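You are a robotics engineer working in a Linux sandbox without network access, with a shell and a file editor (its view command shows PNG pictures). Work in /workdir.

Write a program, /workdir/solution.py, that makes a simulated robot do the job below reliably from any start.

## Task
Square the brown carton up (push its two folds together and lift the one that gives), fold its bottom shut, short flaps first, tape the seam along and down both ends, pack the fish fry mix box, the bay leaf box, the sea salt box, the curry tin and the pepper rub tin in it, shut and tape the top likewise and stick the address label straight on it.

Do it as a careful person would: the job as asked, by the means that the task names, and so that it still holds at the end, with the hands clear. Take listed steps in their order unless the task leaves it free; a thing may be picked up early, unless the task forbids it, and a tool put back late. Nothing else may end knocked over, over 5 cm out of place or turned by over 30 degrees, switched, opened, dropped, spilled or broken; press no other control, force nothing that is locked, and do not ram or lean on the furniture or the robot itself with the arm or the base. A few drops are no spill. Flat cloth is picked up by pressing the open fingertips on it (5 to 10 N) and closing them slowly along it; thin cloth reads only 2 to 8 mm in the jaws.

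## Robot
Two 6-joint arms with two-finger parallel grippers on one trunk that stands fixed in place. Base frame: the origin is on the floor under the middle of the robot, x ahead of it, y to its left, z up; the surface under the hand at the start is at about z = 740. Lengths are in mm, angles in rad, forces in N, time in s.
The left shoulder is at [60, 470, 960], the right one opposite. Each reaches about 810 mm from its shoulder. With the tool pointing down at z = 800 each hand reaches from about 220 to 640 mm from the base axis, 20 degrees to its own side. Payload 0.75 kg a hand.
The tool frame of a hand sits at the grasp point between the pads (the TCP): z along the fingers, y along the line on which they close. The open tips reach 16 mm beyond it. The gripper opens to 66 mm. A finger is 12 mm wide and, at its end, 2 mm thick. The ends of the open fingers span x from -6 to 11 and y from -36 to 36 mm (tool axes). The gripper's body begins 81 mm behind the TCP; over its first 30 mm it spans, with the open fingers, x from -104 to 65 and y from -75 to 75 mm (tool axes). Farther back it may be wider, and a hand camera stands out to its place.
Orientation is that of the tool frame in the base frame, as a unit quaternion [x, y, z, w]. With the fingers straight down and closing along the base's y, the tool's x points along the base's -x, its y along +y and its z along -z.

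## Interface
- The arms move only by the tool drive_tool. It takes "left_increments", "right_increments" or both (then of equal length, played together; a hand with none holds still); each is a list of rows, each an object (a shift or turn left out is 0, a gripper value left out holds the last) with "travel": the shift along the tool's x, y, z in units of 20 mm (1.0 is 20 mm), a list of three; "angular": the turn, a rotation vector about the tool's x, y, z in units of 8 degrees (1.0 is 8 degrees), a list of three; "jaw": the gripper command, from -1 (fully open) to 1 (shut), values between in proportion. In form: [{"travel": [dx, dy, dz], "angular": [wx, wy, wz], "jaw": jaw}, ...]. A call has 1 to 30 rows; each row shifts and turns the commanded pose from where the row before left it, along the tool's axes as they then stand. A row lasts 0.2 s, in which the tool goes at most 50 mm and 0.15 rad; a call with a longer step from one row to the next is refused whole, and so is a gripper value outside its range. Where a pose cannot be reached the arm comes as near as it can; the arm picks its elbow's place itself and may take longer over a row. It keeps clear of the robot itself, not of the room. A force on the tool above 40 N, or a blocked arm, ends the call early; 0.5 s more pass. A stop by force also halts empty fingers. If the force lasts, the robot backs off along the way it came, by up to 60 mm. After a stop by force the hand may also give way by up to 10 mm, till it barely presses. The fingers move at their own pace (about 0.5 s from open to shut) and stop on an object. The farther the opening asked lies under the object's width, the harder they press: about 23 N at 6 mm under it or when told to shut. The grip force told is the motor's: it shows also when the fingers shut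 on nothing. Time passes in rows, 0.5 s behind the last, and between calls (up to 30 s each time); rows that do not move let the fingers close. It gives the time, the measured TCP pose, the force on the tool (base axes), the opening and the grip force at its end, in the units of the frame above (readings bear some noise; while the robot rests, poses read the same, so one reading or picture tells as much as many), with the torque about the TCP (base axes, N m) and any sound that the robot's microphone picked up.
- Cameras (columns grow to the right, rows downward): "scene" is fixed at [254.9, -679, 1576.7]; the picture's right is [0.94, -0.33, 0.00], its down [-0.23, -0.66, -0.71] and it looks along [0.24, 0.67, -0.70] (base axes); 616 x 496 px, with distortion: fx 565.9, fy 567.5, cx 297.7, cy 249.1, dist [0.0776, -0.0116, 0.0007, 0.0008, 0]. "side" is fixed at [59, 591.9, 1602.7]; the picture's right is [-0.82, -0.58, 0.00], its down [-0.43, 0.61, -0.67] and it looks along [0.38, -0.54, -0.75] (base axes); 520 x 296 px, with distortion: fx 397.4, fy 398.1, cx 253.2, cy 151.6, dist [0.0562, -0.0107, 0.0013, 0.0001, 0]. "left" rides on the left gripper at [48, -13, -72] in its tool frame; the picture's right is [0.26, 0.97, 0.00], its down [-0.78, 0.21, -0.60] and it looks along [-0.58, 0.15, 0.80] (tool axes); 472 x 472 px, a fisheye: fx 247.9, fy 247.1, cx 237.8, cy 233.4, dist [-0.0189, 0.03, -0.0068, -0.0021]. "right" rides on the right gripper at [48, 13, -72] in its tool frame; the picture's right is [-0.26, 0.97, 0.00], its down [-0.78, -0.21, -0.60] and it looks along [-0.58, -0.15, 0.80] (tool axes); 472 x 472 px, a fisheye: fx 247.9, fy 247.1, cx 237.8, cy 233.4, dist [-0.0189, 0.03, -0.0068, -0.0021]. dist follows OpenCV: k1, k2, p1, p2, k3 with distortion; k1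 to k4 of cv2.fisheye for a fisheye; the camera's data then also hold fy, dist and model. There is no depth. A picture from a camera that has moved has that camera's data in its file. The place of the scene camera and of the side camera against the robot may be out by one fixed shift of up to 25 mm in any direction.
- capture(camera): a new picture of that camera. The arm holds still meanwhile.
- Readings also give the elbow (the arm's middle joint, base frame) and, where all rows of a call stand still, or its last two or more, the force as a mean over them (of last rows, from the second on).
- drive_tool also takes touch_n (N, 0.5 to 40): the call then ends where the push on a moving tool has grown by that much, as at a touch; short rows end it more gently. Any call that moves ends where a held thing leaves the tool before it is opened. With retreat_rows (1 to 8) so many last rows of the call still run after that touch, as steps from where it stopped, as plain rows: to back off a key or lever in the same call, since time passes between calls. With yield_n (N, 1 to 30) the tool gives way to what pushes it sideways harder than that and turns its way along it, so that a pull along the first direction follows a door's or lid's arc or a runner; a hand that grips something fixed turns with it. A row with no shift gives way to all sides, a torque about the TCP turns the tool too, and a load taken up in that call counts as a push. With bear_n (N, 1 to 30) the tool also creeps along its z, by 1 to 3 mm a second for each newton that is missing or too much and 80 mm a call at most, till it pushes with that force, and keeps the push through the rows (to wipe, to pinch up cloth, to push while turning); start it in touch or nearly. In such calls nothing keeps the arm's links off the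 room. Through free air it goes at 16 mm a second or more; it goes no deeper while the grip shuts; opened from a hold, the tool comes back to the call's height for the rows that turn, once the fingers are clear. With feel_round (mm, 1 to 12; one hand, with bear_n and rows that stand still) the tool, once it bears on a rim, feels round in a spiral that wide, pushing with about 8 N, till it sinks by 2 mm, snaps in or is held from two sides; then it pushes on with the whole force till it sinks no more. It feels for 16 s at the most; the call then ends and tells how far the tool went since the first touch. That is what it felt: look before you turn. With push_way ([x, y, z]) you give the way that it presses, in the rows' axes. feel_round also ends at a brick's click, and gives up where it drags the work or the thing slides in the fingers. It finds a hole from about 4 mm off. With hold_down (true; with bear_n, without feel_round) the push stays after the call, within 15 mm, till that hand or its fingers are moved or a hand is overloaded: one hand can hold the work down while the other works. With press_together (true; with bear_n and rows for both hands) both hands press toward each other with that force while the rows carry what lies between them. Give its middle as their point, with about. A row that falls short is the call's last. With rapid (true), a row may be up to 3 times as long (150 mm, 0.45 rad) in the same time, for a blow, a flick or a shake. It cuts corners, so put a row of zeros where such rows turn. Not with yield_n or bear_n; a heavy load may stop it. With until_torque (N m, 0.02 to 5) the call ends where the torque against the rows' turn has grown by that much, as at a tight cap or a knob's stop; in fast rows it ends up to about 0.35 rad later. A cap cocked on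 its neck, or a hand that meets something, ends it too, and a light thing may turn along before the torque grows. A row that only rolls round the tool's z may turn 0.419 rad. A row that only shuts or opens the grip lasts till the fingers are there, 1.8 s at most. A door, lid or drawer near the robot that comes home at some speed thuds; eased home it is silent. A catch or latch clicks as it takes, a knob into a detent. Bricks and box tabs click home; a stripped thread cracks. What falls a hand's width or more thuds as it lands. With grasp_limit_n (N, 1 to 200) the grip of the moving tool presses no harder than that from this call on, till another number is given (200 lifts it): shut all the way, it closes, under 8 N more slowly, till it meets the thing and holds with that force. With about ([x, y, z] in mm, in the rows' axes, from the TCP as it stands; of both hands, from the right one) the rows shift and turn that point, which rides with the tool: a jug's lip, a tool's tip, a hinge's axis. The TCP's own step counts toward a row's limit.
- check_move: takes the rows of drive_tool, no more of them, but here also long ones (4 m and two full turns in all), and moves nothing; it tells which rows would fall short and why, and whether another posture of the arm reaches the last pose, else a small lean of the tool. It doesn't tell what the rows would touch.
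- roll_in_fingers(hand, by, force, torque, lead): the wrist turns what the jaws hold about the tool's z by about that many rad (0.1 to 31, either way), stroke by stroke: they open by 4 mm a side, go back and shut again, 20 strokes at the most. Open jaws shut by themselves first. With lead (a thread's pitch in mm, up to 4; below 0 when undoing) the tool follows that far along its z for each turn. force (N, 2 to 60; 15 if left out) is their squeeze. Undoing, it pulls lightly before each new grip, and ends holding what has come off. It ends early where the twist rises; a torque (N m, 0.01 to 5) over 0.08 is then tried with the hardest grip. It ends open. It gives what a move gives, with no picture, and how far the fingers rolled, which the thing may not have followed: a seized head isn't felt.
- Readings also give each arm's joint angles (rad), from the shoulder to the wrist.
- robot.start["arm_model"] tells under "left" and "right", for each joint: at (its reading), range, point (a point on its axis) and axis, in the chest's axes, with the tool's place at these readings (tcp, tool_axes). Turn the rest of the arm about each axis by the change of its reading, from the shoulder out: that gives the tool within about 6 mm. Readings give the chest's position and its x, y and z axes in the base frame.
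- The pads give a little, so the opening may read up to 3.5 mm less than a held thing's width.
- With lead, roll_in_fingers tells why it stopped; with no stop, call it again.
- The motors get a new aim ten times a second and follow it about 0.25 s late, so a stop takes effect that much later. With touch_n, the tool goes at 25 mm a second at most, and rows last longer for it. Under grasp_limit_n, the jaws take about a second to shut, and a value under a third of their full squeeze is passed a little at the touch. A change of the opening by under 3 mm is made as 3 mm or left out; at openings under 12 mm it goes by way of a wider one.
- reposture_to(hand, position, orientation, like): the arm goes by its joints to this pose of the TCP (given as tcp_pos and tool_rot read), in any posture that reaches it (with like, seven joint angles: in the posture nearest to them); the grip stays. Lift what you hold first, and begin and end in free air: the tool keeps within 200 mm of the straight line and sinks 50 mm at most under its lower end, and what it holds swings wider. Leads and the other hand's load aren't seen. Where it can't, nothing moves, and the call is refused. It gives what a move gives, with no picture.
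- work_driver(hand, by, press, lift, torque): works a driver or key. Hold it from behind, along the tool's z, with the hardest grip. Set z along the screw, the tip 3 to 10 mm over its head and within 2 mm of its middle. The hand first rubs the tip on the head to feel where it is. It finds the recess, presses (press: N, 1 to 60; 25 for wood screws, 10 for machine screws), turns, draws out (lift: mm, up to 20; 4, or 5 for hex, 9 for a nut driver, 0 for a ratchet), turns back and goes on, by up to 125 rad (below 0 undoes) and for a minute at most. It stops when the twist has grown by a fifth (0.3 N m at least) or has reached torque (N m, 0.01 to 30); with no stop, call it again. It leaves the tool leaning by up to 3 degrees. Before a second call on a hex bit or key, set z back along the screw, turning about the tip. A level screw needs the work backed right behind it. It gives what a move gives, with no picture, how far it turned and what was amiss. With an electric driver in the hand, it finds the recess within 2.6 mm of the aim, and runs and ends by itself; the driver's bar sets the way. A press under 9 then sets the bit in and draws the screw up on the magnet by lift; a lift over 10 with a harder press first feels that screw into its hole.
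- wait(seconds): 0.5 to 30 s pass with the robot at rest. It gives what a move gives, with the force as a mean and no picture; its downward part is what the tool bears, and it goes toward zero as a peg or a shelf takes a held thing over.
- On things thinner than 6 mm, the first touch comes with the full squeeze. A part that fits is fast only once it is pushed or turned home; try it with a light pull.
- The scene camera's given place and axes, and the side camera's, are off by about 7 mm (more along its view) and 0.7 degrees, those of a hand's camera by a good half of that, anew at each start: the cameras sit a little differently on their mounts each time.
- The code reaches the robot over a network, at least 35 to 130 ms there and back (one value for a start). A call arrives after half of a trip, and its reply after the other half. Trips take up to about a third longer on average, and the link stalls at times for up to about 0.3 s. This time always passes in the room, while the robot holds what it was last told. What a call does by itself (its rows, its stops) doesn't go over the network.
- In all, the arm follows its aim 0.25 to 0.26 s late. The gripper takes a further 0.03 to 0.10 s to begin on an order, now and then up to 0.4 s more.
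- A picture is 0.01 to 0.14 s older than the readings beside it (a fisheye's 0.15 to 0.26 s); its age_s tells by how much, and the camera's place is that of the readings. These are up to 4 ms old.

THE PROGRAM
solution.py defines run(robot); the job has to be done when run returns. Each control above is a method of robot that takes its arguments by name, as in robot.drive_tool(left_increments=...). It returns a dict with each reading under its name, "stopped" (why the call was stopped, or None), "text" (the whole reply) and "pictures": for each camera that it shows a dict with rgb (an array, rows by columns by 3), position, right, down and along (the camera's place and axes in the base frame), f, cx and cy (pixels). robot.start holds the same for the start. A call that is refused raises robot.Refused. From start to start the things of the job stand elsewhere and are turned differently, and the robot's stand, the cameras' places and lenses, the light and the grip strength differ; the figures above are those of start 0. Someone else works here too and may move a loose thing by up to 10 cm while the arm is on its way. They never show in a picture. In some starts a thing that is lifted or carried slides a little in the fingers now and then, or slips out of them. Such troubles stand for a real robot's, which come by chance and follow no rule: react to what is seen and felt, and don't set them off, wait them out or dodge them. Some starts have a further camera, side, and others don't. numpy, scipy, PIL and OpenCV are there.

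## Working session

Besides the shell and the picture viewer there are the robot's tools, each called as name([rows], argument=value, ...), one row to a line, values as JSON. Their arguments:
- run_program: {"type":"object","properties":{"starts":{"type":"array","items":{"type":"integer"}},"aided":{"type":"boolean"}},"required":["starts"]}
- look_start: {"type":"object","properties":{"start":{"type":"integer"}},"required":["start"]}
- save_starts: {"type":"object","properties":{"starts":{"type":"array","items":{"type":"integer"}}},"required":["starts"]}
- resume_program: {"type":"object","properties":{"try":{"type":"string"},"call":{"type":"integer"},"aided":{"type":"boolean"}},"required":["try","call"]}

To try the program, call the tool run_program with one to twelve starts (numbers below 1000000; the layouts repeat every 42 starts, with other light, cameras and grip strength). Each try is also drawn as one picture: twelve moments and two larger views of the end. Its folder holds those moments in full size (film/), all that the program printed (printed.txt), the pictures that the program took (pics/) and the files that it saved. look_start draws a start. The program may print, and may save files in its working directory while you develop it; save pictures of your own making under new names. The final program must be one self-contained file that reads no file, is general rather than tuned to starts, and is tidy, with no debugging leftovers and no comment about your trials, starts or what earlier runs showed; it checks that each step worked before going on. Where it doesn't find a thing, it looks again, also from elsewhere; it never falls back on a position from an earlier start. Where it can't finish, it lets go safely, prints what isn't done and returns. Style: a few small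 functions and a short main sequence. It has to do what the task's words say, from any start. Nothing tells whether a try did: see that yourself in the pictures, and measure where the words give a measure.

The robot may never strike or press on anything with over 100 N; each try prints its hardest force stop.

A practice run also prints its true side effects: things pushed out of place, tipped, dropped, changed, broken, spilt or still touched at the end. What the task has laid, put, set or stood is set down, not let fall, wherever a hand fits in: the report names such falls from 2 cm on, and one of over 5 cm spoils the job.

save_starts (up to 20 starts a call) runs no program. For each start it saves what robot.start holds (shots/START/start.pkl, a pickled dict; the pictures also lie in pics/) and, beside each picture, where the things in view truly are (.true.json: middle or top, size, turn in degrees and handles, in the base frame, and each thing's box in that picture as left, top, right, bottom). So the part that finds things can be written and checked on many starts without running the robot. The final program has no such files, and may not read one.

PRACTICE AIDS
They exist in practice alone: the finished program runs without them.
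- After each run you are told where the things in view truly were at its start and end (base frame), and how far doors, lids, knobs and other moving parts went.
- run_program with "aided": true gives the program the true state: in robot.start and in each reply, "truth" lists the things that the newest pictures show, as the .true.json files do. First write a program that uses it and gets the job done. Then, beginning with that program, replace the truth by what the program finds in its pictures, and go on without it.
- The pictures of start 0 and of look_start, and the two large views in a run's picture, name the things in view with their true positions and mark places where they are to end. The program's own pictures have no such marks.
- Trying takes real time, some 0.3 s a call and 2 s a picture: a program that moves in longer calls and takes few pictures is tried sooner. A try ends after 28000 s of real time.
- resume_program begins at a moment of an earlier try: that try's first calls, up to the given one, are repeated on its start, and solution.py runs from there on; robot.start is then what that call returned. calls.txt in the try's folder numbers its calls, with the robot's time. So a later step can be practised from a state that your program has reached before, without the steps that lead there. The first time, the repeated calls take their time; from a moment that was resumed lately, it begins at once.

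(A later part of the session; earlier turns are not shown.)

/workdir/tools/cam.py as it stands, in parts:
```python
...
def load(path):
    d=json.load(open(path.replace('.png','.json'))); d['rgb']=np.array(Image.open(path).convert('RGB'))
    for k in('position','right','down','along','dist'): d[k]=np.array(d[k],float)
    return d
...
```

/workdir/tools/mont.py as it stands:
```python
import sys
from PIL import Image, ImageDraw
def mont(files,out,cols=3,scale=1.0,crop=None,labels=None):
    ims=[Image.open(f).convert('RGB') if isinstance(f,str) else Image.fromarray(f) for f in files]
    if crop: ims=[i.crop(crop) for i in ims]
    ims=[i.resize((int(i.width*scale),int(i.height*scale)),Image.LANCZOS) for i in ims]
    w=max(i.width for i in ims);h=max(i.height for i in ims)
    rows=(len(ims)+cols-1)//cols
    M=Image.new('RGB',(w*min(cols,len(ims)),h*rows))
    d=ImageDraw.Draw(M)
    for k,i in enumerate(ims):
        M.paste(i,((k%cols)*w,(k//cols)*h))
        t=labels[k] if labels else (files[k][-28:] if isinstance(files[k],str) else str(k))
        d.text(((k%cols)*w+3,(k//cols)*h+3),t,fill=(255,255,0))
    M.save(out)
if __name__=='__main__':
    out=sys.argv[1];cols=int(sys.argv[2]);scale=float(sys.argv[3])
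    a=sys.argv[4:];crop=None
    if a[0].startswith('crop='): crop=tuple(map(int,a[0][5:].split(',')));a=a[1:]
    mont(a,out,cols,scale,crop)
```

```bash
cd /workdir && for f in exp/sq21.py exp/fl2.py exp/fl11.py exp/w1.py exp/tph.py exp/gr2.py exp/tp5.py; do echo "#### $f"; cat $f; done; ls exp; ls runs | tail -30
```

```text
#### exp/sq21.py
def experiment(rig,job):
    L,R=rig.arms; F0=job.flat; F=F0@shift(y=-2)
    def tip(a): return apply(inv(F)@a.pose,fold_tip(a))
    def show(t=''):
        T=rig.robot.now; c=T.get('brown carton',{}); d=fold_span(rig)-2
        print(rig.robot.n,t,tip(L),tip(R),'D %.1f th %.1f'%(d,np.arccos(np.clip((d*d-240**2-170**2)/2/240/170,-1,1))/DEG),T.get('brown carton left wall',{}).get('now'),c.get('centre'),c.get('yaw'),c.get('tilt'))
    ends={L:(-120,3.5),R:(290,9.5)}; lean=18*DEG
    at=lambda arm,out,z:at_fold(F,arm,ends[arm][0]-arm.side*out,z,lean)
    rig.swing({a:at(a,9,100) for a in rig.arms},openings={L:66,R:66})
    rig.move({a:at(a,9,20) for a in rig.arms})
    floor={}
    for a in rig.arms:
        rig.move({a:at(a,9,-15)},speed=20,touch_n=8); floor[a]=tip(a)[2]-0.7
    show('touch')
    g={a:at(a,4,floor[a]+ends[a][1]) for a in rig.arms}; rig.move(g,speed=40); rig.settle(g,0.7); show('at')
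    g={a:at(a,-1,floor[a]+ends[a][1]) for a in rig.arms}
    rig.move({a:a.pressing(T,F[:3,0]*a.side*SQUEEZE) for a,T in g.items()},speed=40); show('squeezed')
    def go(states,speed=100,f=None,t=''):
        ways={L:[],R:[]}
        for z,psi,th,leans,roll,e in states:
            D=F@shift(85,0,z)@turn(X,-roll*DEG)@turn(Y,-psi*DEG)
            for a,T in between_folds(rig,D,th*DEG,leans,e,f).items(): ways[a].append(T)
        rig.move(ways,speed=speed); show(t+str(states[-1][:3]))
        T=rig.robot.now; print('     mid',[apply(inv(F),T['brown carton '+n]['centre']).round() for n in('left wall','right wall') if 'brown carton '+n in T])
    go([(19,4,7,(17,22),0,0)],40); go([(42,5.6,18,(26,28),0,0)],50); save(rig,job,'crack')
    go([(85,0,28,(50,50),0,0),(135,0,38,(90,90),0,0)]+[(135+45*np.sin(r*DEG),0,38+r/3.5,(90,90),r,0) for r in (15,30,45,60,75,90)]+[(165,0,70,(90,90),90,12),(146,0,76,(90,90),90,24)],130)
    save(rig,job,'up')
    for top,low in ((90,40),(114,55),(135,70)):
        go([(146,0,top,(90,90),90,24),(141,0,top,(90,90),90,24)],60)
        if top==90: rig.note(rig.robot.wait(seconds=30)); show('held')
        for th in np.linspace(top,low,5)[1:]: go([(141,0,th,(90,90),90,24)],60,0,'  rel')
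    rig.note(rig.robot.wait(seconds=10)); show(); snap(rig,'scene')
#### exp/fl2.py
def experiment(rig,job):
    L,R=rig.arms; F=job.flat; m0=apply(F,(85,-2,0))
    def st(t,z,th,f=None):
        c=m0+t*(np.array([400,-110,740])-m0); psi=40*t
        return between_folds(rig,placed(c[0],c[1],(psi-90)*DEG)@shift(z=z)@turn(X,-90*DEG),th*DEG,(90-18*t,90+24*t),24,f)
    go=lambda g,t,**k:track(rig,0,0,g,t,**k)
    go([st(t,148,76+24*t) for t in np.linspace(.125,1,8)],'yawed',speed=80)
    go([st(1,139,100)],'down',speed=40); go([st(1,139,th,0) for th in(80,45)],'free',speed=50)
    B=true_box(rig); print(B[:3,3],yaw_of(B)/DEG); 
    rig.move({a:shift(z=40)@a.goal@shift(z=-40) for a in rig.arms},openings={L:30,R:30}); save(rig,job,'yawed')
    short=lambda f:{a:on_short_flap(B,a,f*DEG) for a in rig.arms}
    go([short(-30)],'at')
    for fs in((0,15,30),(45,60),(75,90),(75,60,45),(60,75,90,105,120),(105,90,75,60),(75,90,105,120,135),(120,105,90,75,60)):
        go([short(f) for f in fs],'short %d'%fs[-1],speed=70)
        if fs[-1]==90: snap(rig,'side')
    rig.move({a:shift(z=110)@a.goal for a in rig.arms}); snap(rig,'side'); job.box=B=true_box(rig); save(rig,job,'short')
#### exp/fl11.py
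def experiment(rig,job):
    L,R=rig.arms; B=job.box
    def go(g,t,**k):
        track(rig,0,0,g,t,**k); print('      ',L.force,R.force)
    bb=lambda *ps:[{a:astride(B,a,*p) for a in rig.arms} for p in ps]
    go(bb((150,42,110,10,66)),'before',openings={L:66,R:66})
    go(bb((120,42,102,10,66),(100,40,96,10,66,2),(86,40,80,10,66,5),(80,38,62,15,66,7),(80,38,50,20,66,9)),'short',speed=70)
    for a in (R,L):
        one=lambda *ps:[{a:astride(B,a,*p)} for p in ps]
        go(one((82,35,50,45,66,10)),'roll',speed=90)
        go(one((82,35,50,50,50,10),(84,35,50,75,50,11),(86,35,49,100,50,12)),'roll',speed=90,openings={a:50})
        go(one((88,38,54,100,50,5),(115,40,56,100,50,4),(142,42,56,100,50,4)),'out',speed=70)
        go(one((142,42,30,100,50,6),(140,42,6,100,50,10)),'down',speed=70)
    job.box=true_box(rig); save(rig,job,'down'); snap(rig,'side')
    go(bb((145,42,40,100,50,0),(190,42,100,90,50)),'off')
    job.box=B=true_box(rig); print(B[:3,3],yaw_of(B)/DEG)
    rig.swing(on_corners(rig,B,120,60),openings={L:66,R:66}); flaps(rig,'over')
    go([on_corners(rig,B,10,60),on_corners(rig,B,10,5)],'at corners',speed=100)
    go([on_corners(rig,B,10,0,7)],'squeeze',speed=40)
    E=placed(410,-60,160*DEG,B[2,3])
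    go([on_corners(rig,shift(z=15)@B,10,0,7)],'lift',speed=40)
    go([on_corners(rig,shift(z=15)@between(B,E,t),10,0,7) for t in np.linspace(.125,1,8)],'yaw',speed=80)
    go([on_corners(rig,E,10,0,7)],'down',speed=40)
    go([on_corners(rig,E,10,10,0),on_corners(rig,E,10,25,0)],'free',speed=60)
    job.box=B=true_box(rig); print(B[:3,3],yaw_of(B)/DEG); snap(rig,'side')
#### exp/w1.py
def grip(cam,lean,u0=-52,z0=22):
    d=np.array([np.sin(lean*DEG),0,-np.cos(lean*DEG)])
    return tool(np.array([u0,-14,z0]),d,cam*Y)
def rolled(G,roll,pitch,yaw):
    rim=apply(G,ROLLER-ROLLER_RADIUS*Y)
    return pose(rim,rot(Z*yaw))@turn(X,roll*DEG)@shift(y=12)@turn(Z,-pitch*DEG)@pose(-ROLLER)
def side_flap(box,arm,x,angle,force,el=50):
    out=-arm.side*Y
    p,n=on_flap(87*out+50.5*Z,out,angle*DEG,55)
    return arm.pressing(box@fingertips(p+x*X,unit(out-1.0*X),el*DEG,n),-force*box[:3,:3]@n)
def experiment(rig,job):
    L,R=rig.arms; B=job.box
    def go(g,t,**k): track(rig,0,0,g,t,**k)
    bb=lambda *ps:[{a:astride(B,a,*p) for a in rig.arms} for p in ps]
    go(bb((145,42,40,100,50,0),(190,42,100,90,50)),'off')
    job.box=B=true_box(rig); print(B[:3,3],yaw_of(B)/DEG)
    rig.swing(on_corners(rig,B,120,60),openings={L:66,R:66}); flaps(rig,'over')
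    go([on_corners(rig,B,10,60),on_corners(rig,B,10,5)],'at corners',speed=100)
    go([on_corners(rig,B,10,0,7)],'squeeze',speed=40)
    E=placed(410,-120,142*DEG,B[2,3])
    go([on_corners(rig,shift(z=15)@B,10,0,7)],'lift',speed=40)
    go([on_corners(rig,shift(z=15)@between(B,E,t),10,0,7) for t in np.linspace(.125,1,8)],'yaw',speed=80)
    go([on_corners(rig,E,10,0,7)],'down',speed=40)
    go([on_corners(rig,E,10,10,0),on_corners(rig,E,10,25,0)],'free',speed=60)
    job.box=B=true_box(rig); print(B[:3,3],yaw_of(B)/DEG)
    rig.move({a:shift(z=130)@a.goal for a in rig.arms}); save(rig,job,'yawed')
    G=true_place(rig,'red tape gun'); H=GUN_GRIP; print(G[:3,3],yaw_of(G)/DEG)
    rig.swing({R:shift(z=200)@G@H},openings={R:50})
    rig.move({R:shift(z=30)@G@H}); rig.move({R:G@H},speed=60); rig.settle({R:G@H}); rig.grip({R:0})
    G2=turn(Z,-35*DEG-yaw_of(G),apply(G,(0,0,0)))@G
    rig.move({R:shift(z=3)@G2@H},speed=60); rig.grip({R:50}); rig.move({R:shift(z=250)@R.goal})
    rig.swing({R:shift(z=50)@side_flap(B,R,0,35,0),L:shift(z=60)@on_roof(B,L,80,10,0)},openings={R:0})
    go([{R:side_flap(B,R,0,f,F)} for f,F in((35,0),(50,2),(70,5),(90,10))],'near',speed=80)
    go([{L:on_roof(B,L,80,f,F)} for f,F in((10,0),(25,1),(45,6),(60,6),(75,7),(90,10))],'far',speed=80)
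    rig.move({R:shift(z=100)@R.goal}); flaps(rig); job.box=B=true_box(rig); print(L.force)
    H=grip(-1,42); G=true_place(rig,'red tape gun'); job.G=G
    rig.swing({R:shift(z=200)@G@H},openings={R:50})
    rig.move({R:shift(z=30)@G@H})
    rig.move({R:G@H},speed=60); rig.settle({R:G@H})
    rig.grip({R:0}); job.H=H=inv(G)@R.pose; print('GRIP',H[:3,3],R.opening)
    y0=yaw_of(G); y1=-45*DEG
    w=[rolled(G,90*t,50*t,y0+(y1-y0)*t)@H for t in np.linspace(.1,1,10)]; print([round(float(R.slack(T)),2) for T in w])
    rig.move({R:w},speed=120)
    rig.move({R:shift(z=40)@R.goal})
    at=lambda x,z,p:gun_upright(apply(B,(x,0,z)),B[:3,0],p*DEG)@H
    w=[between(R.goal,at(-200,-10,95),t) for t in np.linspace(.1,1,10)]; print([round(float(R.slack(T)),2) for T in w])
    rig.move({R:w},speed=100); rig.settle({R:at(-160,-5,100)}); snap(rig,'side','scene')
#### exp/tph.py
def experiment(rig,job):
    L,R=rig.arms; H=job.H; B=job.box
    def at(x,z,p): return gun_upright(apply(B,(x,0,z)),B[:3,0],p*DEG)@H
    def go(ps,t,speed=50,**k):
        rig.move({R:[at(*p) for p in ps]},speed=speed,**k); G=inv(B)@R.pose@inv(H); g=rig.robot.now.get('red tape gun',{})
        tw=None
        if g:
            u=unit(np.array(g['centre'])-np.array(g['handles'][0]))@(R.pose@inv(H))[:3,:3]; tw='%.0f %.0f'%(np.arctan2(u[1],u[0])/DEG-10,np.arcsin(u[2])/DEG)
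        print(rig.robot.n,t,ps[-1],'roller',apply(G,ROLLER+29*Z).round(),'pitch %.0f'%(np.arctan2(-G[2,0],-G[0,0])/DEG),'tw',tw,'M',(B[:3,:3].T@rig.reply['right_torque']*100).round(),'F',(R.force@B[:3,:3]).round(),rig.robot.now.get('brown carton',{}).get('centre'),R.opening,round(R.slack(at(*ps[-1])),2))
        return rig.reply.get('heard')
#### exp/gr2.py
def true_gun(rig,Gexp):
    t=rig.robot.now.get('red tape gun')
    if not t: return None
    u=unit(np.array(t['centre'])-np.array(t['handles'][0])); return t,u
def grip(cam,lean,u0=-52,z0=22):
    d=np.array([np.sin(lean*DEG),0,-np.cos(lean*DEG)])
    return tool(np.array([u0,-14,z0]),d,cam*Y)
def rolled(G,roll,pitch,yaw):
    rim=apply(G,ROLLER-ROLLER_RADIUS*Y)
    return pose(rim,rot(Z*yaw))@turn(X,roll*DEG)@shift(y=12)@turn(Z,-pitch*DEG)@pose(-ROLLER)
def experiment(rig,job):
    L,R=rig.arms
    rig.move({a:shift(z=150)@a.goal for a in rig.arms})
    G=true_place(rig,'red tape gun'); H=GUN_GRIP; print(G[:3,3],yaw_of(G)/DEG)
    rig.swing({R:shift(z=120)@G@H},openings={R:50})
    rig.move({R:shift(z=30)@G@H}); rig.move({R:G@H},speed=60); rig.settle({R:G@H}); rig.grip({R:0})
    G2=turn(Z,-35*DEG-yaw_of(G),apply(G,(32,10,0)))@G
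    rig.move({R:shift(z=3)@G2@H},speed=60); rig.grip({R:50}); rig.move({R:shift(z=150)@R.goal})
    for lean,z0 in ((42,22),(35,20)):
        H=grip(-1,lean,-52,z0)
        G=true_place(rig,'red tape gun'); print(G[:3,3],yaw_of(G)/DEG,R.solve(G@H))
        rig.swing({R:shift(z=150)@G@H},openings={R:50})
        rig.move({R:shift(z=30)@G@H})
        rig.move({R:G@H},speed=60); rig.settle({R:G@H})
        rig.grip({R:0}); H=inv(G)@R.pose; print('GRIP',lean,H[:3,3],R.opening,rig.reply['right_grip_force']); snap(rig,R,'side')
        y0=yaw_of(G); y1=-70*DEG
        w=[rolled(G,90*t,35*t,y0+(y1-y0)*t)@H for t in np.linspace(.1,1,10)]
        c=apply(w[-1]@inv(H),ROLLER+29*Z); tr=-heading(y1)
        at=lambda dz,p:gun_upright(np.array([c[0],c[1],752+dz]),tr,p*DEG)@H
        print([round(float(R.slack(T)),2) for T in w+[at(25,35)]])
        rig.move({R:w+[at(30,35)]},speed=120); u1=None
        for dz in (20,10,0,-10,-20,-30,-45,30):
            rig.move({R:at(dz,35)},speed=60); Ge=R.pose@inv(H); t,u=true_gun(rig,Ge); u=u@Ge[:3,:3]
            print(dz,'z %.0f'%(apply(Ge,ROLLER+29*Z)[2]-752),'M',(Ge[:3,:3].T@rig.reply['right_torque']*100).round(),'Fz',R.force[2],'twist %.0f %.0f'%(np.arctan2(u[1],u[0])/DEG,np.arcsin(u[2])/DEG),t['tilt'],R.opening)
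            if dz==-30: snap(rig,R,'side')
        rig.move({R:w[::-1]+[G@H]},speed=120); rig.grip({R:50}); rig.move({R:shift(z=100)@R.goal})
#### exp/tp5.py
def gt(rig,tag,B,H):
    R=rig.right; t=rig.robot.now.get('red tape gun',{}); G=R.pose@inv(H); c=rig.robot.now.get('brown carton',{})
    print(rig.robot.n,tag,'off',np.array(t.get('centre',[0,0,0]))-apply(G,(0,0,29)),t.get('yaw'),t.get('tilt'),'roller',apply(inv(B)@G,ROLLER+29*Z),'F',R.force@B[:3,:3],round(R.opening),c.get('centre'),c.get('yaw'),[k for k in rig.robot.now if 'tape' in k and k!='red tape gun'])
def experiment(rig,job):
    L,R=rig.arms; H=job.H; B=job.box
    def at(x,z,p): return gun_upright(apply(B,(x,0,z)),B[:3,0],p*DEG)@H
    def go(ps,t,speed=50,**k):
        rig.move({R:[at(*p) for p in ps]},speed=speed,**k); gt(rig,t,B,H); print('     ',rig.reply['right_torque'],[round(R.slack(at(*p)),2) for p in ps],end=' '); flaps(rig)
    rig.move({L:shift(z=60)@L.goal},speed=60); flaps(rig)
    T=B@fingertips(np.array([0,-62,52.]),-Y,40*DEG,Z); print(L.slack(T))
    rig.swing({L:shift(0,120,100)@T},openings={L:0}); snap(rig,'side')
    go([(40,52,70)],'top')
    rig.move({L:[shift(z=20)@T,L.pressing(T,-8*Z)]}); flaps(rig); print(L.force); snap(rig,'side',L)
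    go([(100,54,55)],'top')
    go([(122,56,45)],'top'); snap(rig,'scene',L); save(rig,job,'edge')
    go([(134,52,40)],'corner',30)
    go([(138,40,38)],'corner',30)
    go([(132,20,36)],'wall',30)
    go([(128,0,35)],'wall',30); snap(rig,'scene','side'); save(rig,job,'wall')
    for p in (42,48,54,60,66): go([(128,0,p)],'tilt',60)
    snap(rig,'scene','side')
    go([(160,0,60)],'away',60); snap(rig,'scene','side')
fing.py
fl1.py
fl10.py
fl11.py
fl2.py
fl3.py
fl4.py
fl5.py
fl6.py
fl7.py
fl8.py
fl9.py
gr1.py
gr2.py
gt.py
gun1.py
gun2.py
gun3.py
gun4.py
gun5.py
keep.py
sq1.py
sq10.py
sq11.py
sq12.py
sq13.py
sq14.py
sq15.py
sq16.py
sq17.py
sq18.py
sq19.py
sq2.py
sq20.py
sq21.py
sq3.py
sq4.py
sq5.py
sq6.py
sq7.py
sq8.py
sq9.py
touch.py
tp1.py
tp2.py
tp3.py
tp4.py
tp5.py
tp6.py
tp7.py
tp8.py
tp9.py
tph.py
w1.py
w2.py
w3.py
w4.py
x0.py
042_start27
043_start27
044_start27
045_start27
046_start27
047_start27
048_start27
049_start27
050_start27
051_start27
052_start27
053_start27
054_start27
055_start27
056_start27
057_start27
058_start27
059_start27
060_start27
061_start27
062_start27
063_start27
064_start27
065_start27
066_start27
067_start27
068_start27
069_start27
070_start27
071_start27
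```

```bash
cd /workdir && cat tools/gunsearch.py tools/clear.py tools/lib.py tools/last.sh tools/pics.sh; cat shots/27/pics/*scene.true.json 2>/dev/null | head -c 5000; ls shots/27 shots/27/*
```

```text
exec(open('/workdir/tools/lib.py').read()); exec(open('/workdir/tools/clear.py').read())
R=AR
def grip(cam,lean,u0=-52,z0=22):
    # cam=+1: camera toward handle end (natural); -1: toward nose. lean>0: wrist toward handle end
    d=np.array([np.sin(lean*DEG),0,-np.cos(lean*DEG)])
    return tool(np.array([u0,-14,z0]),d,cam*Y)
def qslack(q):
    return min((q-LOW).min(),(HIGH-q).min(),q[2]-0.4,abs(q[4])-0.2)
def pslack(Ts,flipped):
    qs=[R.solve(T,flipped) for T in Ts]
    if any(q is None for q in qs): return -1
    qs=np.array(qs)
    if len(qs)>1 and np.abs(np.diff(qs,axis=0)).max()>2.0: return -0.5
    return min(qslack(q) for q in qs)
def tape_path(B,H,p1=100,p2=28,n=3):
    key=np.array([(-150,-5,p1),(-136,60,p1),(-110,64,85),(0,64,70),(120,64,40),(136,45,p2),(130,-5,p2),(136,-5,62)],float)
    P=np.vstack([np.linspace(a,b,n,endpoint=False) for a,b in zip(key,key[1:])]+[key[-1:]])
    return [gun_upright(apply(B,(x,0,z)),B[:3,0],p*DEG)@H for x,z,p in P]
HP=hand_pts(22)[::3]
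GP=np.vstack([box_pts((-153,-26,14),(-35,-2,44),15),np.array([(32+52*np.cos(a),10.5+52*np.sin(a),z) for a in np.arange(0,6.28,.3) for z in(0,58)])])
def stand_clear(Ts,H):
    m=1e9
    for T in Ts:
        P=np.vstack([apply(T,HP),apply(T@inv(H),GP)]); m=min(m,np.maximum(P[:,0]-172,P[:,2]-836).min(),P[:,2].min()-740+20)
    return m
if __name__=='__main__':
  for cam in(1,-1):
    for lean in(-20,0,25,45):
      H=grip(cam,lean)
      pick=[[round(pslack([placed(413,-445,y*DEG)@H],f),1) for y in(-25,0,25)] for f in(False,True)]
      print('cam',cam,'lean',lean,'pick',pick)
      for f in(False,True):
        row=[]
        for az in range(0,360,15):
            best=max((min(pslack(tape_path(placed(x,y,az*DEG,z),H),f) for z in(875.5,792.5)),x,y) for x in(380,440) for y in(-130,-50))
            if best[0]>0.05: row.append('%d:%.2f(%d,%d)'%(az,*best))
        print('    flipped' if f else '    normal ',' '.join(row))
# offline clearance model (exec after lib.py)
def box_pts(lo,hi,step=7):
    g=[np.linspace(a,b,max(2,int(np.ceil((b-a)/step))+1)) for a,b in zip(lo,hi)]
    P=np.stack(np.meshgrid(*g,indexing='ij'),-1).reshape(-1,3)
    return P[((P==np.array(lo))|(P==np.array(hi))).any(1)]
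BODY=[((-30,-76,-106),(25,76,-77)),((35,-25,-111),(65,25,-62)),((-104,-28,-132),(-58,28,-90)),((-60,-35,-135),(35,35,-100)),((-28,-28,-215),(28,28,-135))]
_body=np.vstack([box_pts(a,b,9) for a,b in BODY])
def finger_pts(opening,zmax=16):
    P=[]
    for z in np.arange(zmax,-78,-4.):
        x0,x1=np.interp(-z,[-16,60,78],[-3,-28,-28]),np.interp(-z,[-16,60,78],[11,33,25])
        t=np.interp(-z,[-16,6,40],[2.5,7,26])
        for x in np.linspace(x0,x1,5):
            for s in(1,-1): P+=[(x,s*opening/2,z),(x,s*(opening/2+t),z)]
    return np.array(P)
def hand_pts(opening,zmax=16): return np.vstack([finger_pts(opening,zmax),_body])
def sd_box(P,T,lo,hi):
    Q=apply(inv(T),P); d=np.maximum(np.array(lo)-Q,Q-np.array(hi))
    return np.linalg.norm(np.maximum(d,0),axis=1)+np.minimum(d.max(1),0)
def carton_boxes(C,short=(0,0),long=(0,0),below=85):
    """C: body centre, x seam, z up. angles in deg for (+,-) sides"""
    B={'w+x':(C,(120,-85,-50-below),(124,85,46.5)),'w-x':(C,(-124,-85,-50-below),(-120,85,46.5)),'w+y':(C,(-120,85,-50-below),(120,89,50.5)),'w-y':(C,(-120,-89,-50-below),(120,-85,50.5))}
    for s,a,b,n in zip((1,-1),short,long,'+-'):
        B['s'+n]=(C@shift(s*122,0,46.5)@turn(Y,-s*a*DEG),(-2,-82,0),(2,82,85))
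        B['l'+n]=(C@shift(0,s*87,50.5)@turn(X,s*b*DEG),(-118,-2,0),(118,2,85))
    return B
def clear(T,boxes,opening=66,zmax=16):
    P=apply(T,hand_pts(opening,zmax)); return {k:sd_box(P,*b).min() for k,b in boxes.items()}
def hands_clear(A,B,oa=66,ob=66):
    P=apply(A,hand_pts(oa)); Q=apply(B,hand_pts(ob))
    from scipy.spatial import cKDTree
    return cKDTree(P).query(Q)[0].min()
rig0=Rig(Fake(27)); AL,AR=rig0.arms
import glob,json,pickle,sys
from PIL import Image
sys.path.insert(0,'/workdir/tools')
from mont import mont
for _f in sorted(glob.glob('/workdir/src/[0-9]*.py')): exec(compile(open(_f).read(),_f,'exec'))
np.set_printoptions(precision=2,suppress=True,linewidth=200)
class Fake:
    def __init__(s,n=0): s.start=pickle.load(open(f'/workdir/shots/{n}/start.pkl','rb'))
def loadpic(path):
    d=json.load(open(path.replace('.png','.json'))); d['rgb']=np.array(Image.open(path).convert('RGB')); return d
def asview(d):
    v=object.__new__(View); v.__dict__.update(d); return v
def rect(v,o,ex,ey,w,h,res=1.0,gain=1.0,step=None):
    U,V=np.meshgrid((np.arange(int(w/res))-w/res/2)*res,(np.arange(int(h/res))-h/res/2)*res)
    m=v.project(np.array(o,float)+U[...,None]*np.array(ex,float)+V[...,None]*np.array(ey,float)).astype(np.float32)
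    im=cv2.remap(v.rgb,m[...,0],m[...,1],cv2.INTER_CUBIC); im=(255*(im/255.)**(1/gain)).astype(np.uint8)
    if step:
        H,W=im.shape[:2]; o=im.copy()
        for k in range(-60,61):
            x=int(W/2+k*step/res);y=int(H/2+k*step/res); c=(0,255,255) if k%5==0 else (255,255,255)
            cv2.line(o,(x,0),(x,H),c,1);cv2.line(o,(0,y),(W,y),c,1)
        im=cv2.addWeighted(im,.7,o,.3,0)
    return im
def newest(): 
    return sorted(glob.glob('/workdir/runs/*'))[-1]
#!/bin/bash
# print printed.txt of the newest run(s)
n=$(ls /workdir/runs | tail -1 | cut -d_ -f1); for d in /workdir/runs/${n}_*; do echo "## $d"; cut -c1-${1:-260} $d/out.txt $d/printed.txt 2>/dev/null| sed "s/np.float64//g; s/\.0,/,/g; s/\.0\]/]/g; s/  */ /g"; done
#!/bin/bash
# pics.sh cols scale [pattern] [lastN]: montage of the newest run's pictures
d=${RUN:-$(ls -d /workdir/runs/* | tail -1)}
python3 /workdir/tools/mont.py /workdir/v/a.png $1 $2 $(ls $d/pics/*${3}*.png | grep -v '/000_' | tail -${4:-12})
{"time_s": 0.0, "things": [{"name": "brown carton", "centre": [395.0, -45.0, 742.0], "size": [240.0, 101.0, 4.0], "yaw": -90.0, "tilt": 0, "foot_top_z": [740.0, 743.0]}, {"name": "fish fry mix box", "centre": [375.0, 275.0, 772.0], "size": [115.0, 55.0, 40.0], "yaw": 135.0, "tilt": 0, "foot_top_z": [752.0, 792.0], "box": [233, 335, 267, 394]}, {"name": "brown carton inside", "top": [350.0, -45.0, 828.0], "size": [228.0, 158.0], "yaw": -90.0}, {"name": "bay leaf box", "centre": [482.0, 306.0, 767.0], "size": [70.0, 50.0, 30.0], "yaw": 135.0, "tilt": 0, "foot_top_z": [752.0, 782.0], "box": [184, 322, 216, 361]}, {"name": "sea salt box", "centre": [483.0, 446.0, 769.0], "size": [70.0, 45.0, 35.0], "yaw": 135.0, "tilt": 0, "foot_top_z": [752.0, 787.0], "box": [120, 361, 155, 407]}, {"name": "curry tin",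 "centre": [412.0, 383.0, 772.0], "size": [53.0, 53.0, 40.0], "yaw": 132.0, "tilt": 0, "foot_top_z": [752.0, 792.0], "box": [175, 366, 207, 404]}, {"name": "pepper rub tin", "centre": [554.0, 368.0, 772.0], "size": [53.0, 53.0, 40.0], "yaw": 132.0, "tilt": 0, "foot_top_z": [752.0, 792.0], "box": [134, 319, 165, 354]}, {"name": "address label", "centre": [639.0, -430.0, 815.0], "size": [76.0, 114.0, 0.0], "yaw": -90.0, "tilt": 0, "foot_top_z": [814.0, 816.0], "box": [357, 119, 408, 147]}, {"name": "brown carton front bottom flap", "centre": [301.0, -45.0, 742.0], "handles": [[266.0, -6.0, 742.0]], "moves": "turns", "axis": [0.0, 1.0, 0.0], "pivot": [344.0, -45.0, 742.0], "now": 0.0, "shut_open": [90.0, 0.0], "box": [337, 276, 442, 346]}, {"name": "brown carton left bottom flap", "centre": [305.0, -10.0, 749.0], "handles": [[270.0, -37.0, 750.0]], "moves": "turns", "axis": [0.0, -1.0, 0.03], "pivot": [348.0, -10.0, 749.0], "now": 0.0, "shut_open": [90.0, 0.0], "box": [335, 275, 421, 343]}, {"name": "brown carton left wall", "centre": [395.0, -10.0, 749.0], "moves": "turns", "axis": [-1.0, 0.0, 0.0], "pivot": [395.0, -95.0, 750.0], "now": 2.0, "shut_open": [90.0, 0.0], "box": [323, 253, 389, 320]}, {"name": "brown carton back bottom flap", "centre": [301.0, -215.0, 752.0], "handles": [[266.0, -254.0, 752.0]], "moves": "turns", "axis": [0.0, -1.0, 0.0], "pivot": [344.0, -215.0, 752.0], "now": 0.0, "shut_open": [90.0, 0.0], "box": [391, 223, 488, 296]}, {"name": "brown carton back wall", "centre": [395.0, -215.0, 752.0], "moves": "turns", "axis": [-1.0, 0.0, 0.0], "pivot": [395.0, -335.0, 750.0], "now": 178.0, "shut_open": [90.0, 0.0], "box": [353, 203, 457, 276]}, {"name": "seasoning board", "centre": [445.0, 339.0, 746.0], "size": [210.0, 300.0, 12.0], "yaw": 132.0, "tilt":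 0, "foot_top_z": [740.0, 752.0], "box": [106, 322, 275, 423]}, {"name": "brown carton left top flap", "centre": [485.0, -10.0, 749.0], "handles": [[520.0, -10.0, 749.0]], "moves": "turns", "axis": [0.0, 1.0, -0.03], "pivot": [442.0, -10.0, 749.0], "now": 0.0, "shut_open": [90.0, 0.0], "box": [304, 236, 353, 278]}, {"name": "brown carton front top flap", "centre": [489.0, -45.0, 742.0], "handles": [[524.0, -45.0, 742.0]], "moves": "turns", "axis": [0.0, -1.0, 0.0], "pivot": [446.0, -45.0, 742.0], "now": 0.0, "shut_open": [90.0, 0.0], "box": [326, 236, 353, 253]}]}shots/27/start.pkl

shots/27:
pics
start.pkl

shots/27/pics:
000_left.json
000_left.png
000_left.true.json
000_right.json
000_right.png
000_right.true.json
000_scene.json
000_scene.png
000_scene.true.json
000_side.json
000_side.png
000_side.true.json
```

View /workdir/start0/pics/000_scene.png

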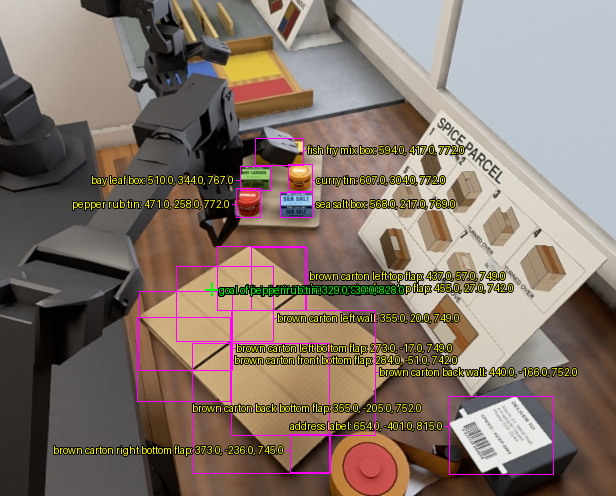

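```bash
cd /workdir && cat exp/w2.py exp/w3.py exp/w4.py; python3 - <<'E'
import pickle,numpy as np
L=pickle.load(open('layouts2.pkl','rb'))
print(type(L),len(L))
x=L[0] if not isinstance(L,dict) else L[list(L)[0]]
print(x)
E
cat runs/071_start27/out.txt | cut -c1-200 | tail -30
```

```text
def experiment(rig,job):
    L,R=rig.arms; H=job.H; B=job.box
    def at(x,z,p): return gun_upright(apply(B,(x,0,z)),B[:3,0],p*DEG)@H
    def go(ps,t,speed=50,**k):
        rig.move({R:[at(*p) for p in ps]},speed=speed,**k); G=inv(B)@R.pose@inv(H); g=rig.robot.now.get('red tape gun',{})
        tw=None
        if g:
            u=unit(np.array(g['centre'])-np.array(g['handles'][0]))@(R.pose@inv(H))[:3,:3]; tw='%.0f %.0f'%(np.arctan2(u[1],u[0])/DEG-10,np.arcsin(u[2])/DEG)
        print(rig.robot.n,t,ps[-1],'roller',apply(G,ROLLER+29*Z).round(),'pitch %.0f'%(np.arctan2(-G[2,0],-G[0,0])/DEG),'tw',tw,'M',(B[:3,:3].T@rig.reply['right_torque']*100).round(),'F',(R.force@B[:3,:3]).round(),rig.robot.now.get('brown carton',{}).get('centre'),R.opening,round(R.slack(at(*ps[-1])),2))
        return rig.reply.get('heard')
    for z in (12,40):
        go([(-160,z,100)],'pitch',60); rig.settle({R:at(-145,z,100)})
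        for x in range(-128,-84,6):
            if go([(x,z+3,100)],'press',30): break
        snap(rig,'side')
        go([(-150,z,100)],'off',30)
    snap(rig,'side')
def experiment(rig,job):
    L,R=rig.arms; H=job.H; B=job.box
    def at(x,z,p): return gun_upright(apply(B,(x,0,z)),B[:3,0],p*DEG)@H
    def go(ps,t,speed=50,**k):
        rig.move({R:[at(*p) for p in ps]},speed=speed,**k); G=inv(B)@R.pose@inv(H); g=rig.robot.now.get('red tape gun',{})
        tw=None
        if g:
            u=unit(np.array(g['centre'])-np.array(g['handles'][0]))@(R.pose@inv(H))[:3,:3]; tw='%.0f %.0f'%(np.arctan2(u[1],u[0])/DEG-10,np.arcsin(u[2])/DEG)
        print(rig.robot.n,t,ps[-1],'roller',apply(G,ROLLER+29*Z).round(),'pitch %.0f'%(np.arctan2(-G[2,0],-G[0,0])/DEG),'tw',tw,'M',(B[:3,:3].T@rig.reply['right_torque']*100).round(),'F',(R.force@B[:3,:3]).round(),rig.robot.now.get('brown carton',{}).get('centre'),R.opening,round(R.slack(at(*ps[-1])),2))
        return rig.reply.get('heard')
    go([(-170,100,90),(-100,110,60)],'over',100)
    for p in (40,48,56,62,68,74,80):
        go([(-100,85,p)],'at',60)
        h=go([(-100,48,p)],'press',30)
        if h: break
        go([(-100,100,p)],'lift',60)
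    snap(rig,'side')
def experiment(rig,job):
    L,R=rig.arms; H=job.H; B=job.box
    def at(x,z,p): return gun_upright(apply(B,(x,0,z)),B[:3,0],p*DEG)@H
    def go(ps,t,speed=50,**k):
        rig.move({R:[at(*p) for p in ps]},speed=speed,**k); G=inv(B)@R.pose@inv(H); g=rig.robot.now.get('red tape gun',{})
        tw=None
        if g:
            u=unit(np.array(g['centre'])-np.array(g['handles'][0]))@(R.pose@inv(H))[:3,:3]; tw='%.0f %.0f'%(np.arctan2(u[1],u[0])/DEG-10,np.arcsin(u[2])/DEG)
        print(rig.robot.n,t,ps[-1],'roller',apply(G,ROLLER+29*Z).round(),'pitch %.0f'%(np.arctan2(-G[2,0],-G[0,0])/DEG),'tw',tw,'M',(B[:3,:3].T@rig.reply['right_torque']*100).round(),'F',(R.force@B[:3,:3]).round(),rig.robot.now.get('brown carton',{}).get('centre'),R.opening,round(R.slack(at(*ps[-1])),2))
        return rig.reply.get('heard')
    for p in [(140,5,28),(165,5,28)]+[(168,5,q) for q in (40,50,60,66,72,78,84,90)]+[(180,5,90),(195,5,90),(210,5,90),(210,30,90),(210,60,90),(210,90,80),(210,120,70),(210,150,70)]:
        if R.slack(at(*p))<-0.1: print('skip',p); continue
        h=go([p],'cut',50)
        if h and 'snap' in str(h): break
<class 'dict'> 42
{'brown carton': {'name': 'brown carton', 'centre': [369.0, -12.0, 742.0], 'size': [240.0, 101.0, 4.0], 'yaw': -65.0, 'tilt': 0, 'foot_top_z': [740.0, 743.0], 'box': [109, 40, 157, 119]}, 'fish fry mix box': {'name': 'fish fry mix box', 'centre': [594.0, 417.0, 772.0], 'size': [115.0, 55.0, 40.0], 'yaw': -20.0, 'tilt': 0, 'foot_top_z': [752.0, 792.0], 'box': [257, 250, 323, 311]}, 'brown carton inside': {'name': 'brown carton inside', 'top': [329.0, -30.0, 828.0], 'size': [228.0, 158.0], 'yaw': -65.0}, 'bay leaf box': {'name': 'bay leaf box', 'centre': [510.0, 344.0, 767.0], 'size': [70.0, 50.0, 30.0], 'yaw': -20.0, 'tilt': 0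, 'foot_top_z': [752.0, 782.0], 'box': [242, 210, 294, 263]}, 'sea salt box': {'name': 'sea salt box', 'centre': [568.0, 217.0, 769.0], 'size': [70.0, 45.0, 35.0], 'yaw': -20.0, 'tilt': 0, 'foot_top_z': [752.0, 787.0], 'box': [161, 224, 206, 274]}, 'curry tin': {'name': 'curry tin', 'centre': [607.0, 304.0, 772.0], 'size': [53.0, 53.0, 40.0], 'yaw': -23.0, 'tilt': 0, 'foot_top_z': [752.0, 792.0], 'box': [212, 259, 243, 294]}, 'pepper rub tin': {'name': 'pepper rub tin', 'centre': [471.0, 258.0, 772.0], 'size': [53.0, 53.0, 40.0], 'yaw': -23.0, 'tilt': 0, 'foot_top_z': [752.0, 792.0], 'box': [200, 185, 239, 230]}, 'address label': {'name': 'address label', 'centre': [654.0, -401.0, 815.0], 'size': [76.0, 114.0, 0.0], 'yaw': -87.0, 'tilt': 0, 'foot_top_z': [814.0, 816.0]}, 'brown carton front bottom flap': {'name': 'brown carton front bottom flap', 'centre': [284.0, -51.0, 742.0], 'handles': [[236.0, -30.0, 742.0]], 'moves': 'turns', 'axis': [-0.42, 0.91, 0.0], 'pivot': [323.0, -33.0, 742.0], 'now': 0.0, 'shut_open': [90.0, 0.0], 'box': [0, -14, 146, 105]}, 'brown carton left bottom flap': {'name': 'brown carton left bottom flap', 'centre': [273.0, -17.0, 749.0], 'handles': [[253.0, -57.0, 750.0]], 'moves': 'turns', 'axis': [0.42, -0.91, 0.03], 'pivot': [312.0, 1.0, 749.0], 'now': 0.0, 'shut_open': [90.0, 0.0], 'box': [0, -12, 145, 106]}, 'brown carton left wall': {'name': 'brown carton left wall', 'centre': [355.0, 20.0, 749.0], 'moves': 'turns', 'axis': [-0.91, -0.42, 0.0], 'pivot': [390.0, -57.0, 750.0], 'now': 2.0, 'shut_open': [90.0, 0.0], 'box': [20, 43, 155, 153]}, 'brown carton back wall': {'name': 'brown carton back wall', 'centre': [440.0, -166.0, 752.0], 'moves': 'turns', 'axis': [-0.91, -0.42, 0.0], 'pivot': [490.0, -276.0, 750.0], 'now': 178.0, 'shut_open': [90.0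, 0.0], 'box': [-42, 77, 69, 190]}, 'brown carton back bottom flap': {'name': 'brown carton back bottom flap', 'centre': [355.0, -205.0, 752.0], 'handles': [[339.0, -255.0, 752.0]], 'moves': 'turns', 'axis': [0.42, -0.91, 0.0], 'pivot': [394.0, -187.0, 752.0], 'now': 0.0, 'shut_open': [90.0, 0.0], 'box': [-35, 26, 58, 141]}, 'brown carton left top flap': {'name': 'brown carton left top flap', 'centre': [437.0, 57.0, 749.0], 'handles': [[468.0, 72.0, 749.0]], 'moves': 'turns', 'axis': [-0.42, 0.91, -0.03], 'pivot': [397.0, 40.0, 749.0], 'now': 0.0, 'shut_open': [90.0, 0.0], 'box': [47, 109, 161, 185]}, 'brown carton front top flap': {'name': 'brown carton front top flap', 'centre': [455.0, 27.0, 742.0], 'handles': [[486.0, 42.0, 742.0]], 'moves': 'turns', 'axis': [0.42, -0.91, 0.0], 'pivot': [415.0, 9.0, 742.0], 'now': 0.0, 'shut_open': [90.0, 0.0], 'box': [47, 112, 161, 185]}, 'brown carton right bottom flap': {'name': 'brown carton right bottom flap', 'centre': [373.0, -236.0, 745.0], 'handles': [[330.0, -225.0, 744.0]], 'moves': 'turns', 'axis': [-0.42, 0.91, -0.03], 'pivot': [412.0, -218.0, 745.0], 'now': -0.0, 'shut_open': [90.0, 0.0]}}
142 cut (140, 5, 28) roller [139.   3.  -0.] pitch 28 tw -6 1 M [ 12. -36.   3.] F [ 0. -1.  0.] [385.0, -136.0, 876.0] 23.0 0.14
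143 cut (165, 5, 28) roller [163.   7.  -4.] pitch 28 tw -6 1 M [-11. -43.   2.] F [-1.  4. -1.] [385.0, -136.0, 876.0] 23.0 0.06
144 cut (168, 5, 40) roller [168.   8. -16.] pitch 39 tw -6 1 M [ 18. -16.  -9.] F [  1.  -3. -10.] [385.0, -136.0, 876.0] 23.0 0.07
145 cut (168, 5, 50) roller [167.   7. -16.] pitch 49 tw -3 -1 M [ 19. -17.  -7.] F [ 1. -6. -9.] [385.0, -136.0, 876.0] 22.1 0.08
146 cut (168, 5, 60) roller [168.   8. -16.] pitch 59 tw -2 -1 M [ 16. -12.  -9.] F [ 0. -3. -9.] [385.0, -136.0, 876.0] 22.1 0.1
147 cut (168, 5, 66) roller [170.   8. -15.] pitch 65 tw -3 -1 M [ -5. -16.  -6.] F [  1.  -5. -10.] [385.0, -136.0, 876.0] 22.1 0.1
148 cut (168, 5, 72) roller [172.   9. -16.] pitch 71 tw -2 -1 M [21. -2. -1.] F [  1.  -2. -10.] [385.0, -136.0, 876.0] 22.1 0.11
149 cut (168, 5, 78) roller [179.   7. -10.] pitch 77 tw -2 -1 M [ 3. -9.  1.] F [ 3.  0. -5.] [385.0, -136.0, 876.0] 22.1 0.11
150 cut (168, 5, 84) roller [186.   5.  -4.] pitch 84 tw -3 0 M [  0. -22.  -6.] F [ 5.  2. -2.] [385.0, -136.0, 876.0] 22.1 0.11
151 cut (168, 5, 90) roller [187.   2.   4.] pitch 89 tw -2 0 M [ 19. -30. -13.] F [6. 5. 3.] [385.0, -136.0, 876.0] 22.1 0.11
152 cut (180, 5, 90) roller [186.   0.   6.] pitch 90 tw -2 1 M [ -6. -32.   7.] F [ 1. -0.  1.] [385.0, -136.0, 876.0] 22.1 0.08
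153 cut (195, 5, 90) roller [196.   2.   2.] pitch 90 tw -1 1 M [-20. -14.   4.] F [-0. -2. -1.] [385.0, -136.0, 876.0] 22.1 0.03
154 cut (210, 5, 90) roller [209.   3.  -2.] pitch 90 tw -1 0 M [-17. -13.   9.] F [-1. -4. -4.] [385.0, -136.0, 876.0] 21.9 -0.01
155 cut (210, 30, 90) roller [208.   9.   8.] pitch 90 tw -2 0 M [-14.  -8.  -9.] F [ -1.  -2. -11.] [385.0, -136.0, 876.0] 21.9 -0.01
156 cut (210, 60, 90) roller [208.   9.  35.] pitch 90 tw -2 0 M [-18.  -7.  -2.] F [ -0.   0. -11.] [385.0, -136.0, 876.0] 21.9 -0.01
  [157] heard: snap
157 cut (210, 90, 80) roller [209.   9.  64.] pitch 80 tw -1 -0 M [-17. -29.  -1.] F [ -1.  -0. -11.] [385.0, -136.0, 876.0] 21.9 -0.01
== CHECKPOINT end call 157 t 238.5
```

```bash
cd /workdir && ls *.pkl tools; python3 - <<'E'
import pickle,numpy as np
L=pickle.load(open('layouts2.pkl','rb'))
names=set()
for k in L: names|=set(L[k])
print([n for n in names if 'carton' not in n])
for k in sorted(L):
    d=L[k]
    f=lambda n:('%4d %4d %4d'%(*d[n]['centre'][:2],d[n]['yaw']) if n in d else ' '*14)
    print('%2d'%k,'C',f('brown carton'),'| G',f('red tape gun'),'| L',f('address label'),'| T',f('seasoning board'),'| F',f('fish fry mix box'))
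for n in names:
    if 'carton' not in n:
        for k in L:
            if n in L[k]: print({a:b for a,b in L[k][n].items() if a in('name','size','foot_top_z')}); break
E
```

```text
layouts.pkl
layouts2.pkl

tools:
build.py
cam.py
clear.py
crop.py
gunsearch.py
idan.py
idfit.py
idmodel.py
kin.py
last.sh
lib.py
mont.py
pics.sh
tab.py
tops.py
['sea salt box', 'fish fry mix box', 'linen tray', 'red tape gun', 'pepper rub tin', 'bay leaf box', 'curry tin', 'address label', 'seasoning board']
 0 C  369  -12  -65 | G                | L  654 -401  -87 | T                | F  594  417  -20
 1 C  468   17  -91 | G                | L  678 -419  -72 | T  502  348 -139 | F  564  276 -136
 2 C  353  -15  -93 | G                | L  698 -396  -73 | T  473  382  100 | F  380  366  103
 3 C  299  -49  -77 | G                | L  640 -507  -81 | T  342  270    3 | F  338  365    6
 4 C  445   55  -90 | G                | L  689 -330  -90 | T  417  429 -180 | F  417  334 -177
 5 C  484  -39  -86 | G                | L  728 -403  -65 | T                | F  521  288   99
 6 C  421  -62  -72 | G                | L  733 -449  -98 | T  468  298  134 | F  400  232  137
 7 C  432   47 -105 | G                | L  753 -397  -80 | T  593  359  100 | F  500  342  103
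 8 C  474  -59  -99 | G                | L  736 -445  -82 | T  459  321  124 | F  380  268  127
 9 C  426   13  -98 | G                | L  702 -318  -95 | T                | F  358  376   78
10 C  495   55  -90 | G                | L  739 -330  -90 | T  508  381  -78 | F  601  400  -75
11 C  387   24  -77 | G                | L  725 -333  -82 | T                | F  451  304  151
12 C  295   97  -66 | G                | L  603 -293  -76 | T                | F  358  442   98
13 C  395  -95  -90 | G                | L  639 -480  -90 | T  492  288  158 | F  457  200  161
14 C  419  -30  -87 | G                | L  639 -380  -90 | T  413  355   72 | F  323  385   75
15 C  341  -77  -90 | G                | L  587 -461  -91 | T  407  302  -35 | F  461  379  -32
16 C  451  -35  -87 | G                | L  653 -401  -97 | T                | F  545  299  -83
17 C  409   53  -71 | G                | L  665 -375 -117 | T  393  371  -16 | F  418  462  -13
18 C                | G                | L  689 -430  -90 | T                | F  419  379    3
19 C  343  149  -67 | G                | L  651 -309  -94 | T  527  419  -91 | F  622  418  -88
20 C  357    1  -79 | G                | L  647 -387  -98 | T  454  341 -147 | F  505  261 -144
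21 C  371 -119 -105 | G                | L  575 -504  -94 | T                | F  335  260   79
22 C  358   44  -96 | G                | L  655 -381  -93 | T  390  376 -177 | F  396  281 -174
23 C  395  -45  -90 | G                | L  639 -430  -90 | T  494  296 -167 | F  516  203 -164
24 C  445  -95  -90 | G                | L  689 -480  -90 | T  510  239  -99 | F  604  224  -96
25 C  440  -21  -78 | G                | L  731 -414  -56 | T  480  318  167 | F  458  225  170
26 C  478    2 -118 | G                | L  690 -450  -96 | T                | F  435  438   -7
27 C  395  -45  -90 | G                | L  639 -430  -90 | T  445  339  132 | F  375  275  135
28 C  480   38  -98 | G                | L  697 -360  -81 | T  619  370   76 | F  527  392   79
29 C  409  -17  -92 | G                | L  653 -472  -76 | T  475  271  110 | F  386  238  113
30 C  395    5  -90 | G                | L  639 -380  -90 | T                | F  530  442   -9
31 C  373   -2  -64 | G                | L  651 -395  -87 | T  441  333  136 | F  375  264  139
32 C  395  -45  -90 | G                | L  639 -430  -90 | T  464  270  177 | F  458  175  180
33 C  407   74  -95 | G                | L  629 -320  -93 | T                | F  376  367  101
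34 C  395   34  -70 | G                | L  685 -386  -90 | T                | F  390  336   95
35 C  462  -91  -98 | G                | L  756 -441  -92 | T  540  262   76 | F  448  285   79
36 C  445  -45  -90 | G                | L  689 -430  -90 | T                | F  566  247 -123
37 C  395   55  -90 | G                | L  639 -330  -90 | T                | F  522  438  -89
38 C  345    5  -90 | G                | L  589 -380  -90 | T  383  343  -23 | F  421  430  -20
39 C  481   64  -99 | G  459 -300  -10 | L  702 -354 -115 | T  448  332   98 | F  354  320  101
40 C  460   -2  -91 | G                | L  740 -424  -63 | T  499  314  -32 | F  550  394  -29
41 C  448  -32 -104 | G                | L  676 -433  -94 | T  490  332  -70 | F  580  364  -67
{'name': 'sea salt box', 'size': [70.0, 45.0, 35.0], 'foot_top_z': [752.0, 787.0]}
{'name': 'fish fry mix box', 'size': [115.0, 55.0, 40.0], 'foot_top_z': [752.0, 792.0]}
{'name': 'linen tray', 'size': [372.0, 396.0, 50.0], 'foot_top_z': [740.0, 790.0]}
{'name': 'red tape gun', 'size': [307.0, 125.0, 58.0], 'foot_top_z': [740.0, 798.0]}
{'name': 'pepper rub tin', 'size': [53.0, 53.0, 40.0], 'foot_top_z': [752.0, 792.0]}
{'name': 'bay leaf box', 'size': [70.0, 50.0, 30.0], 'foot_top_z': [752.0, 782.0]}
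{'name': 'curry tin', 'size': [53.0, 53.0, 40.0], 'foot_top_z': [752.0, 792.0]}
{'name': 'address label', 'size': [76.0, 114.0, 0.0], 'foot_top_z': [814.0, 816.0]}
{'name': 'seasoning board', 'size': [210.0, 300.0, 12.0], 'foot_top_z': [740.0, 752.0]}
```

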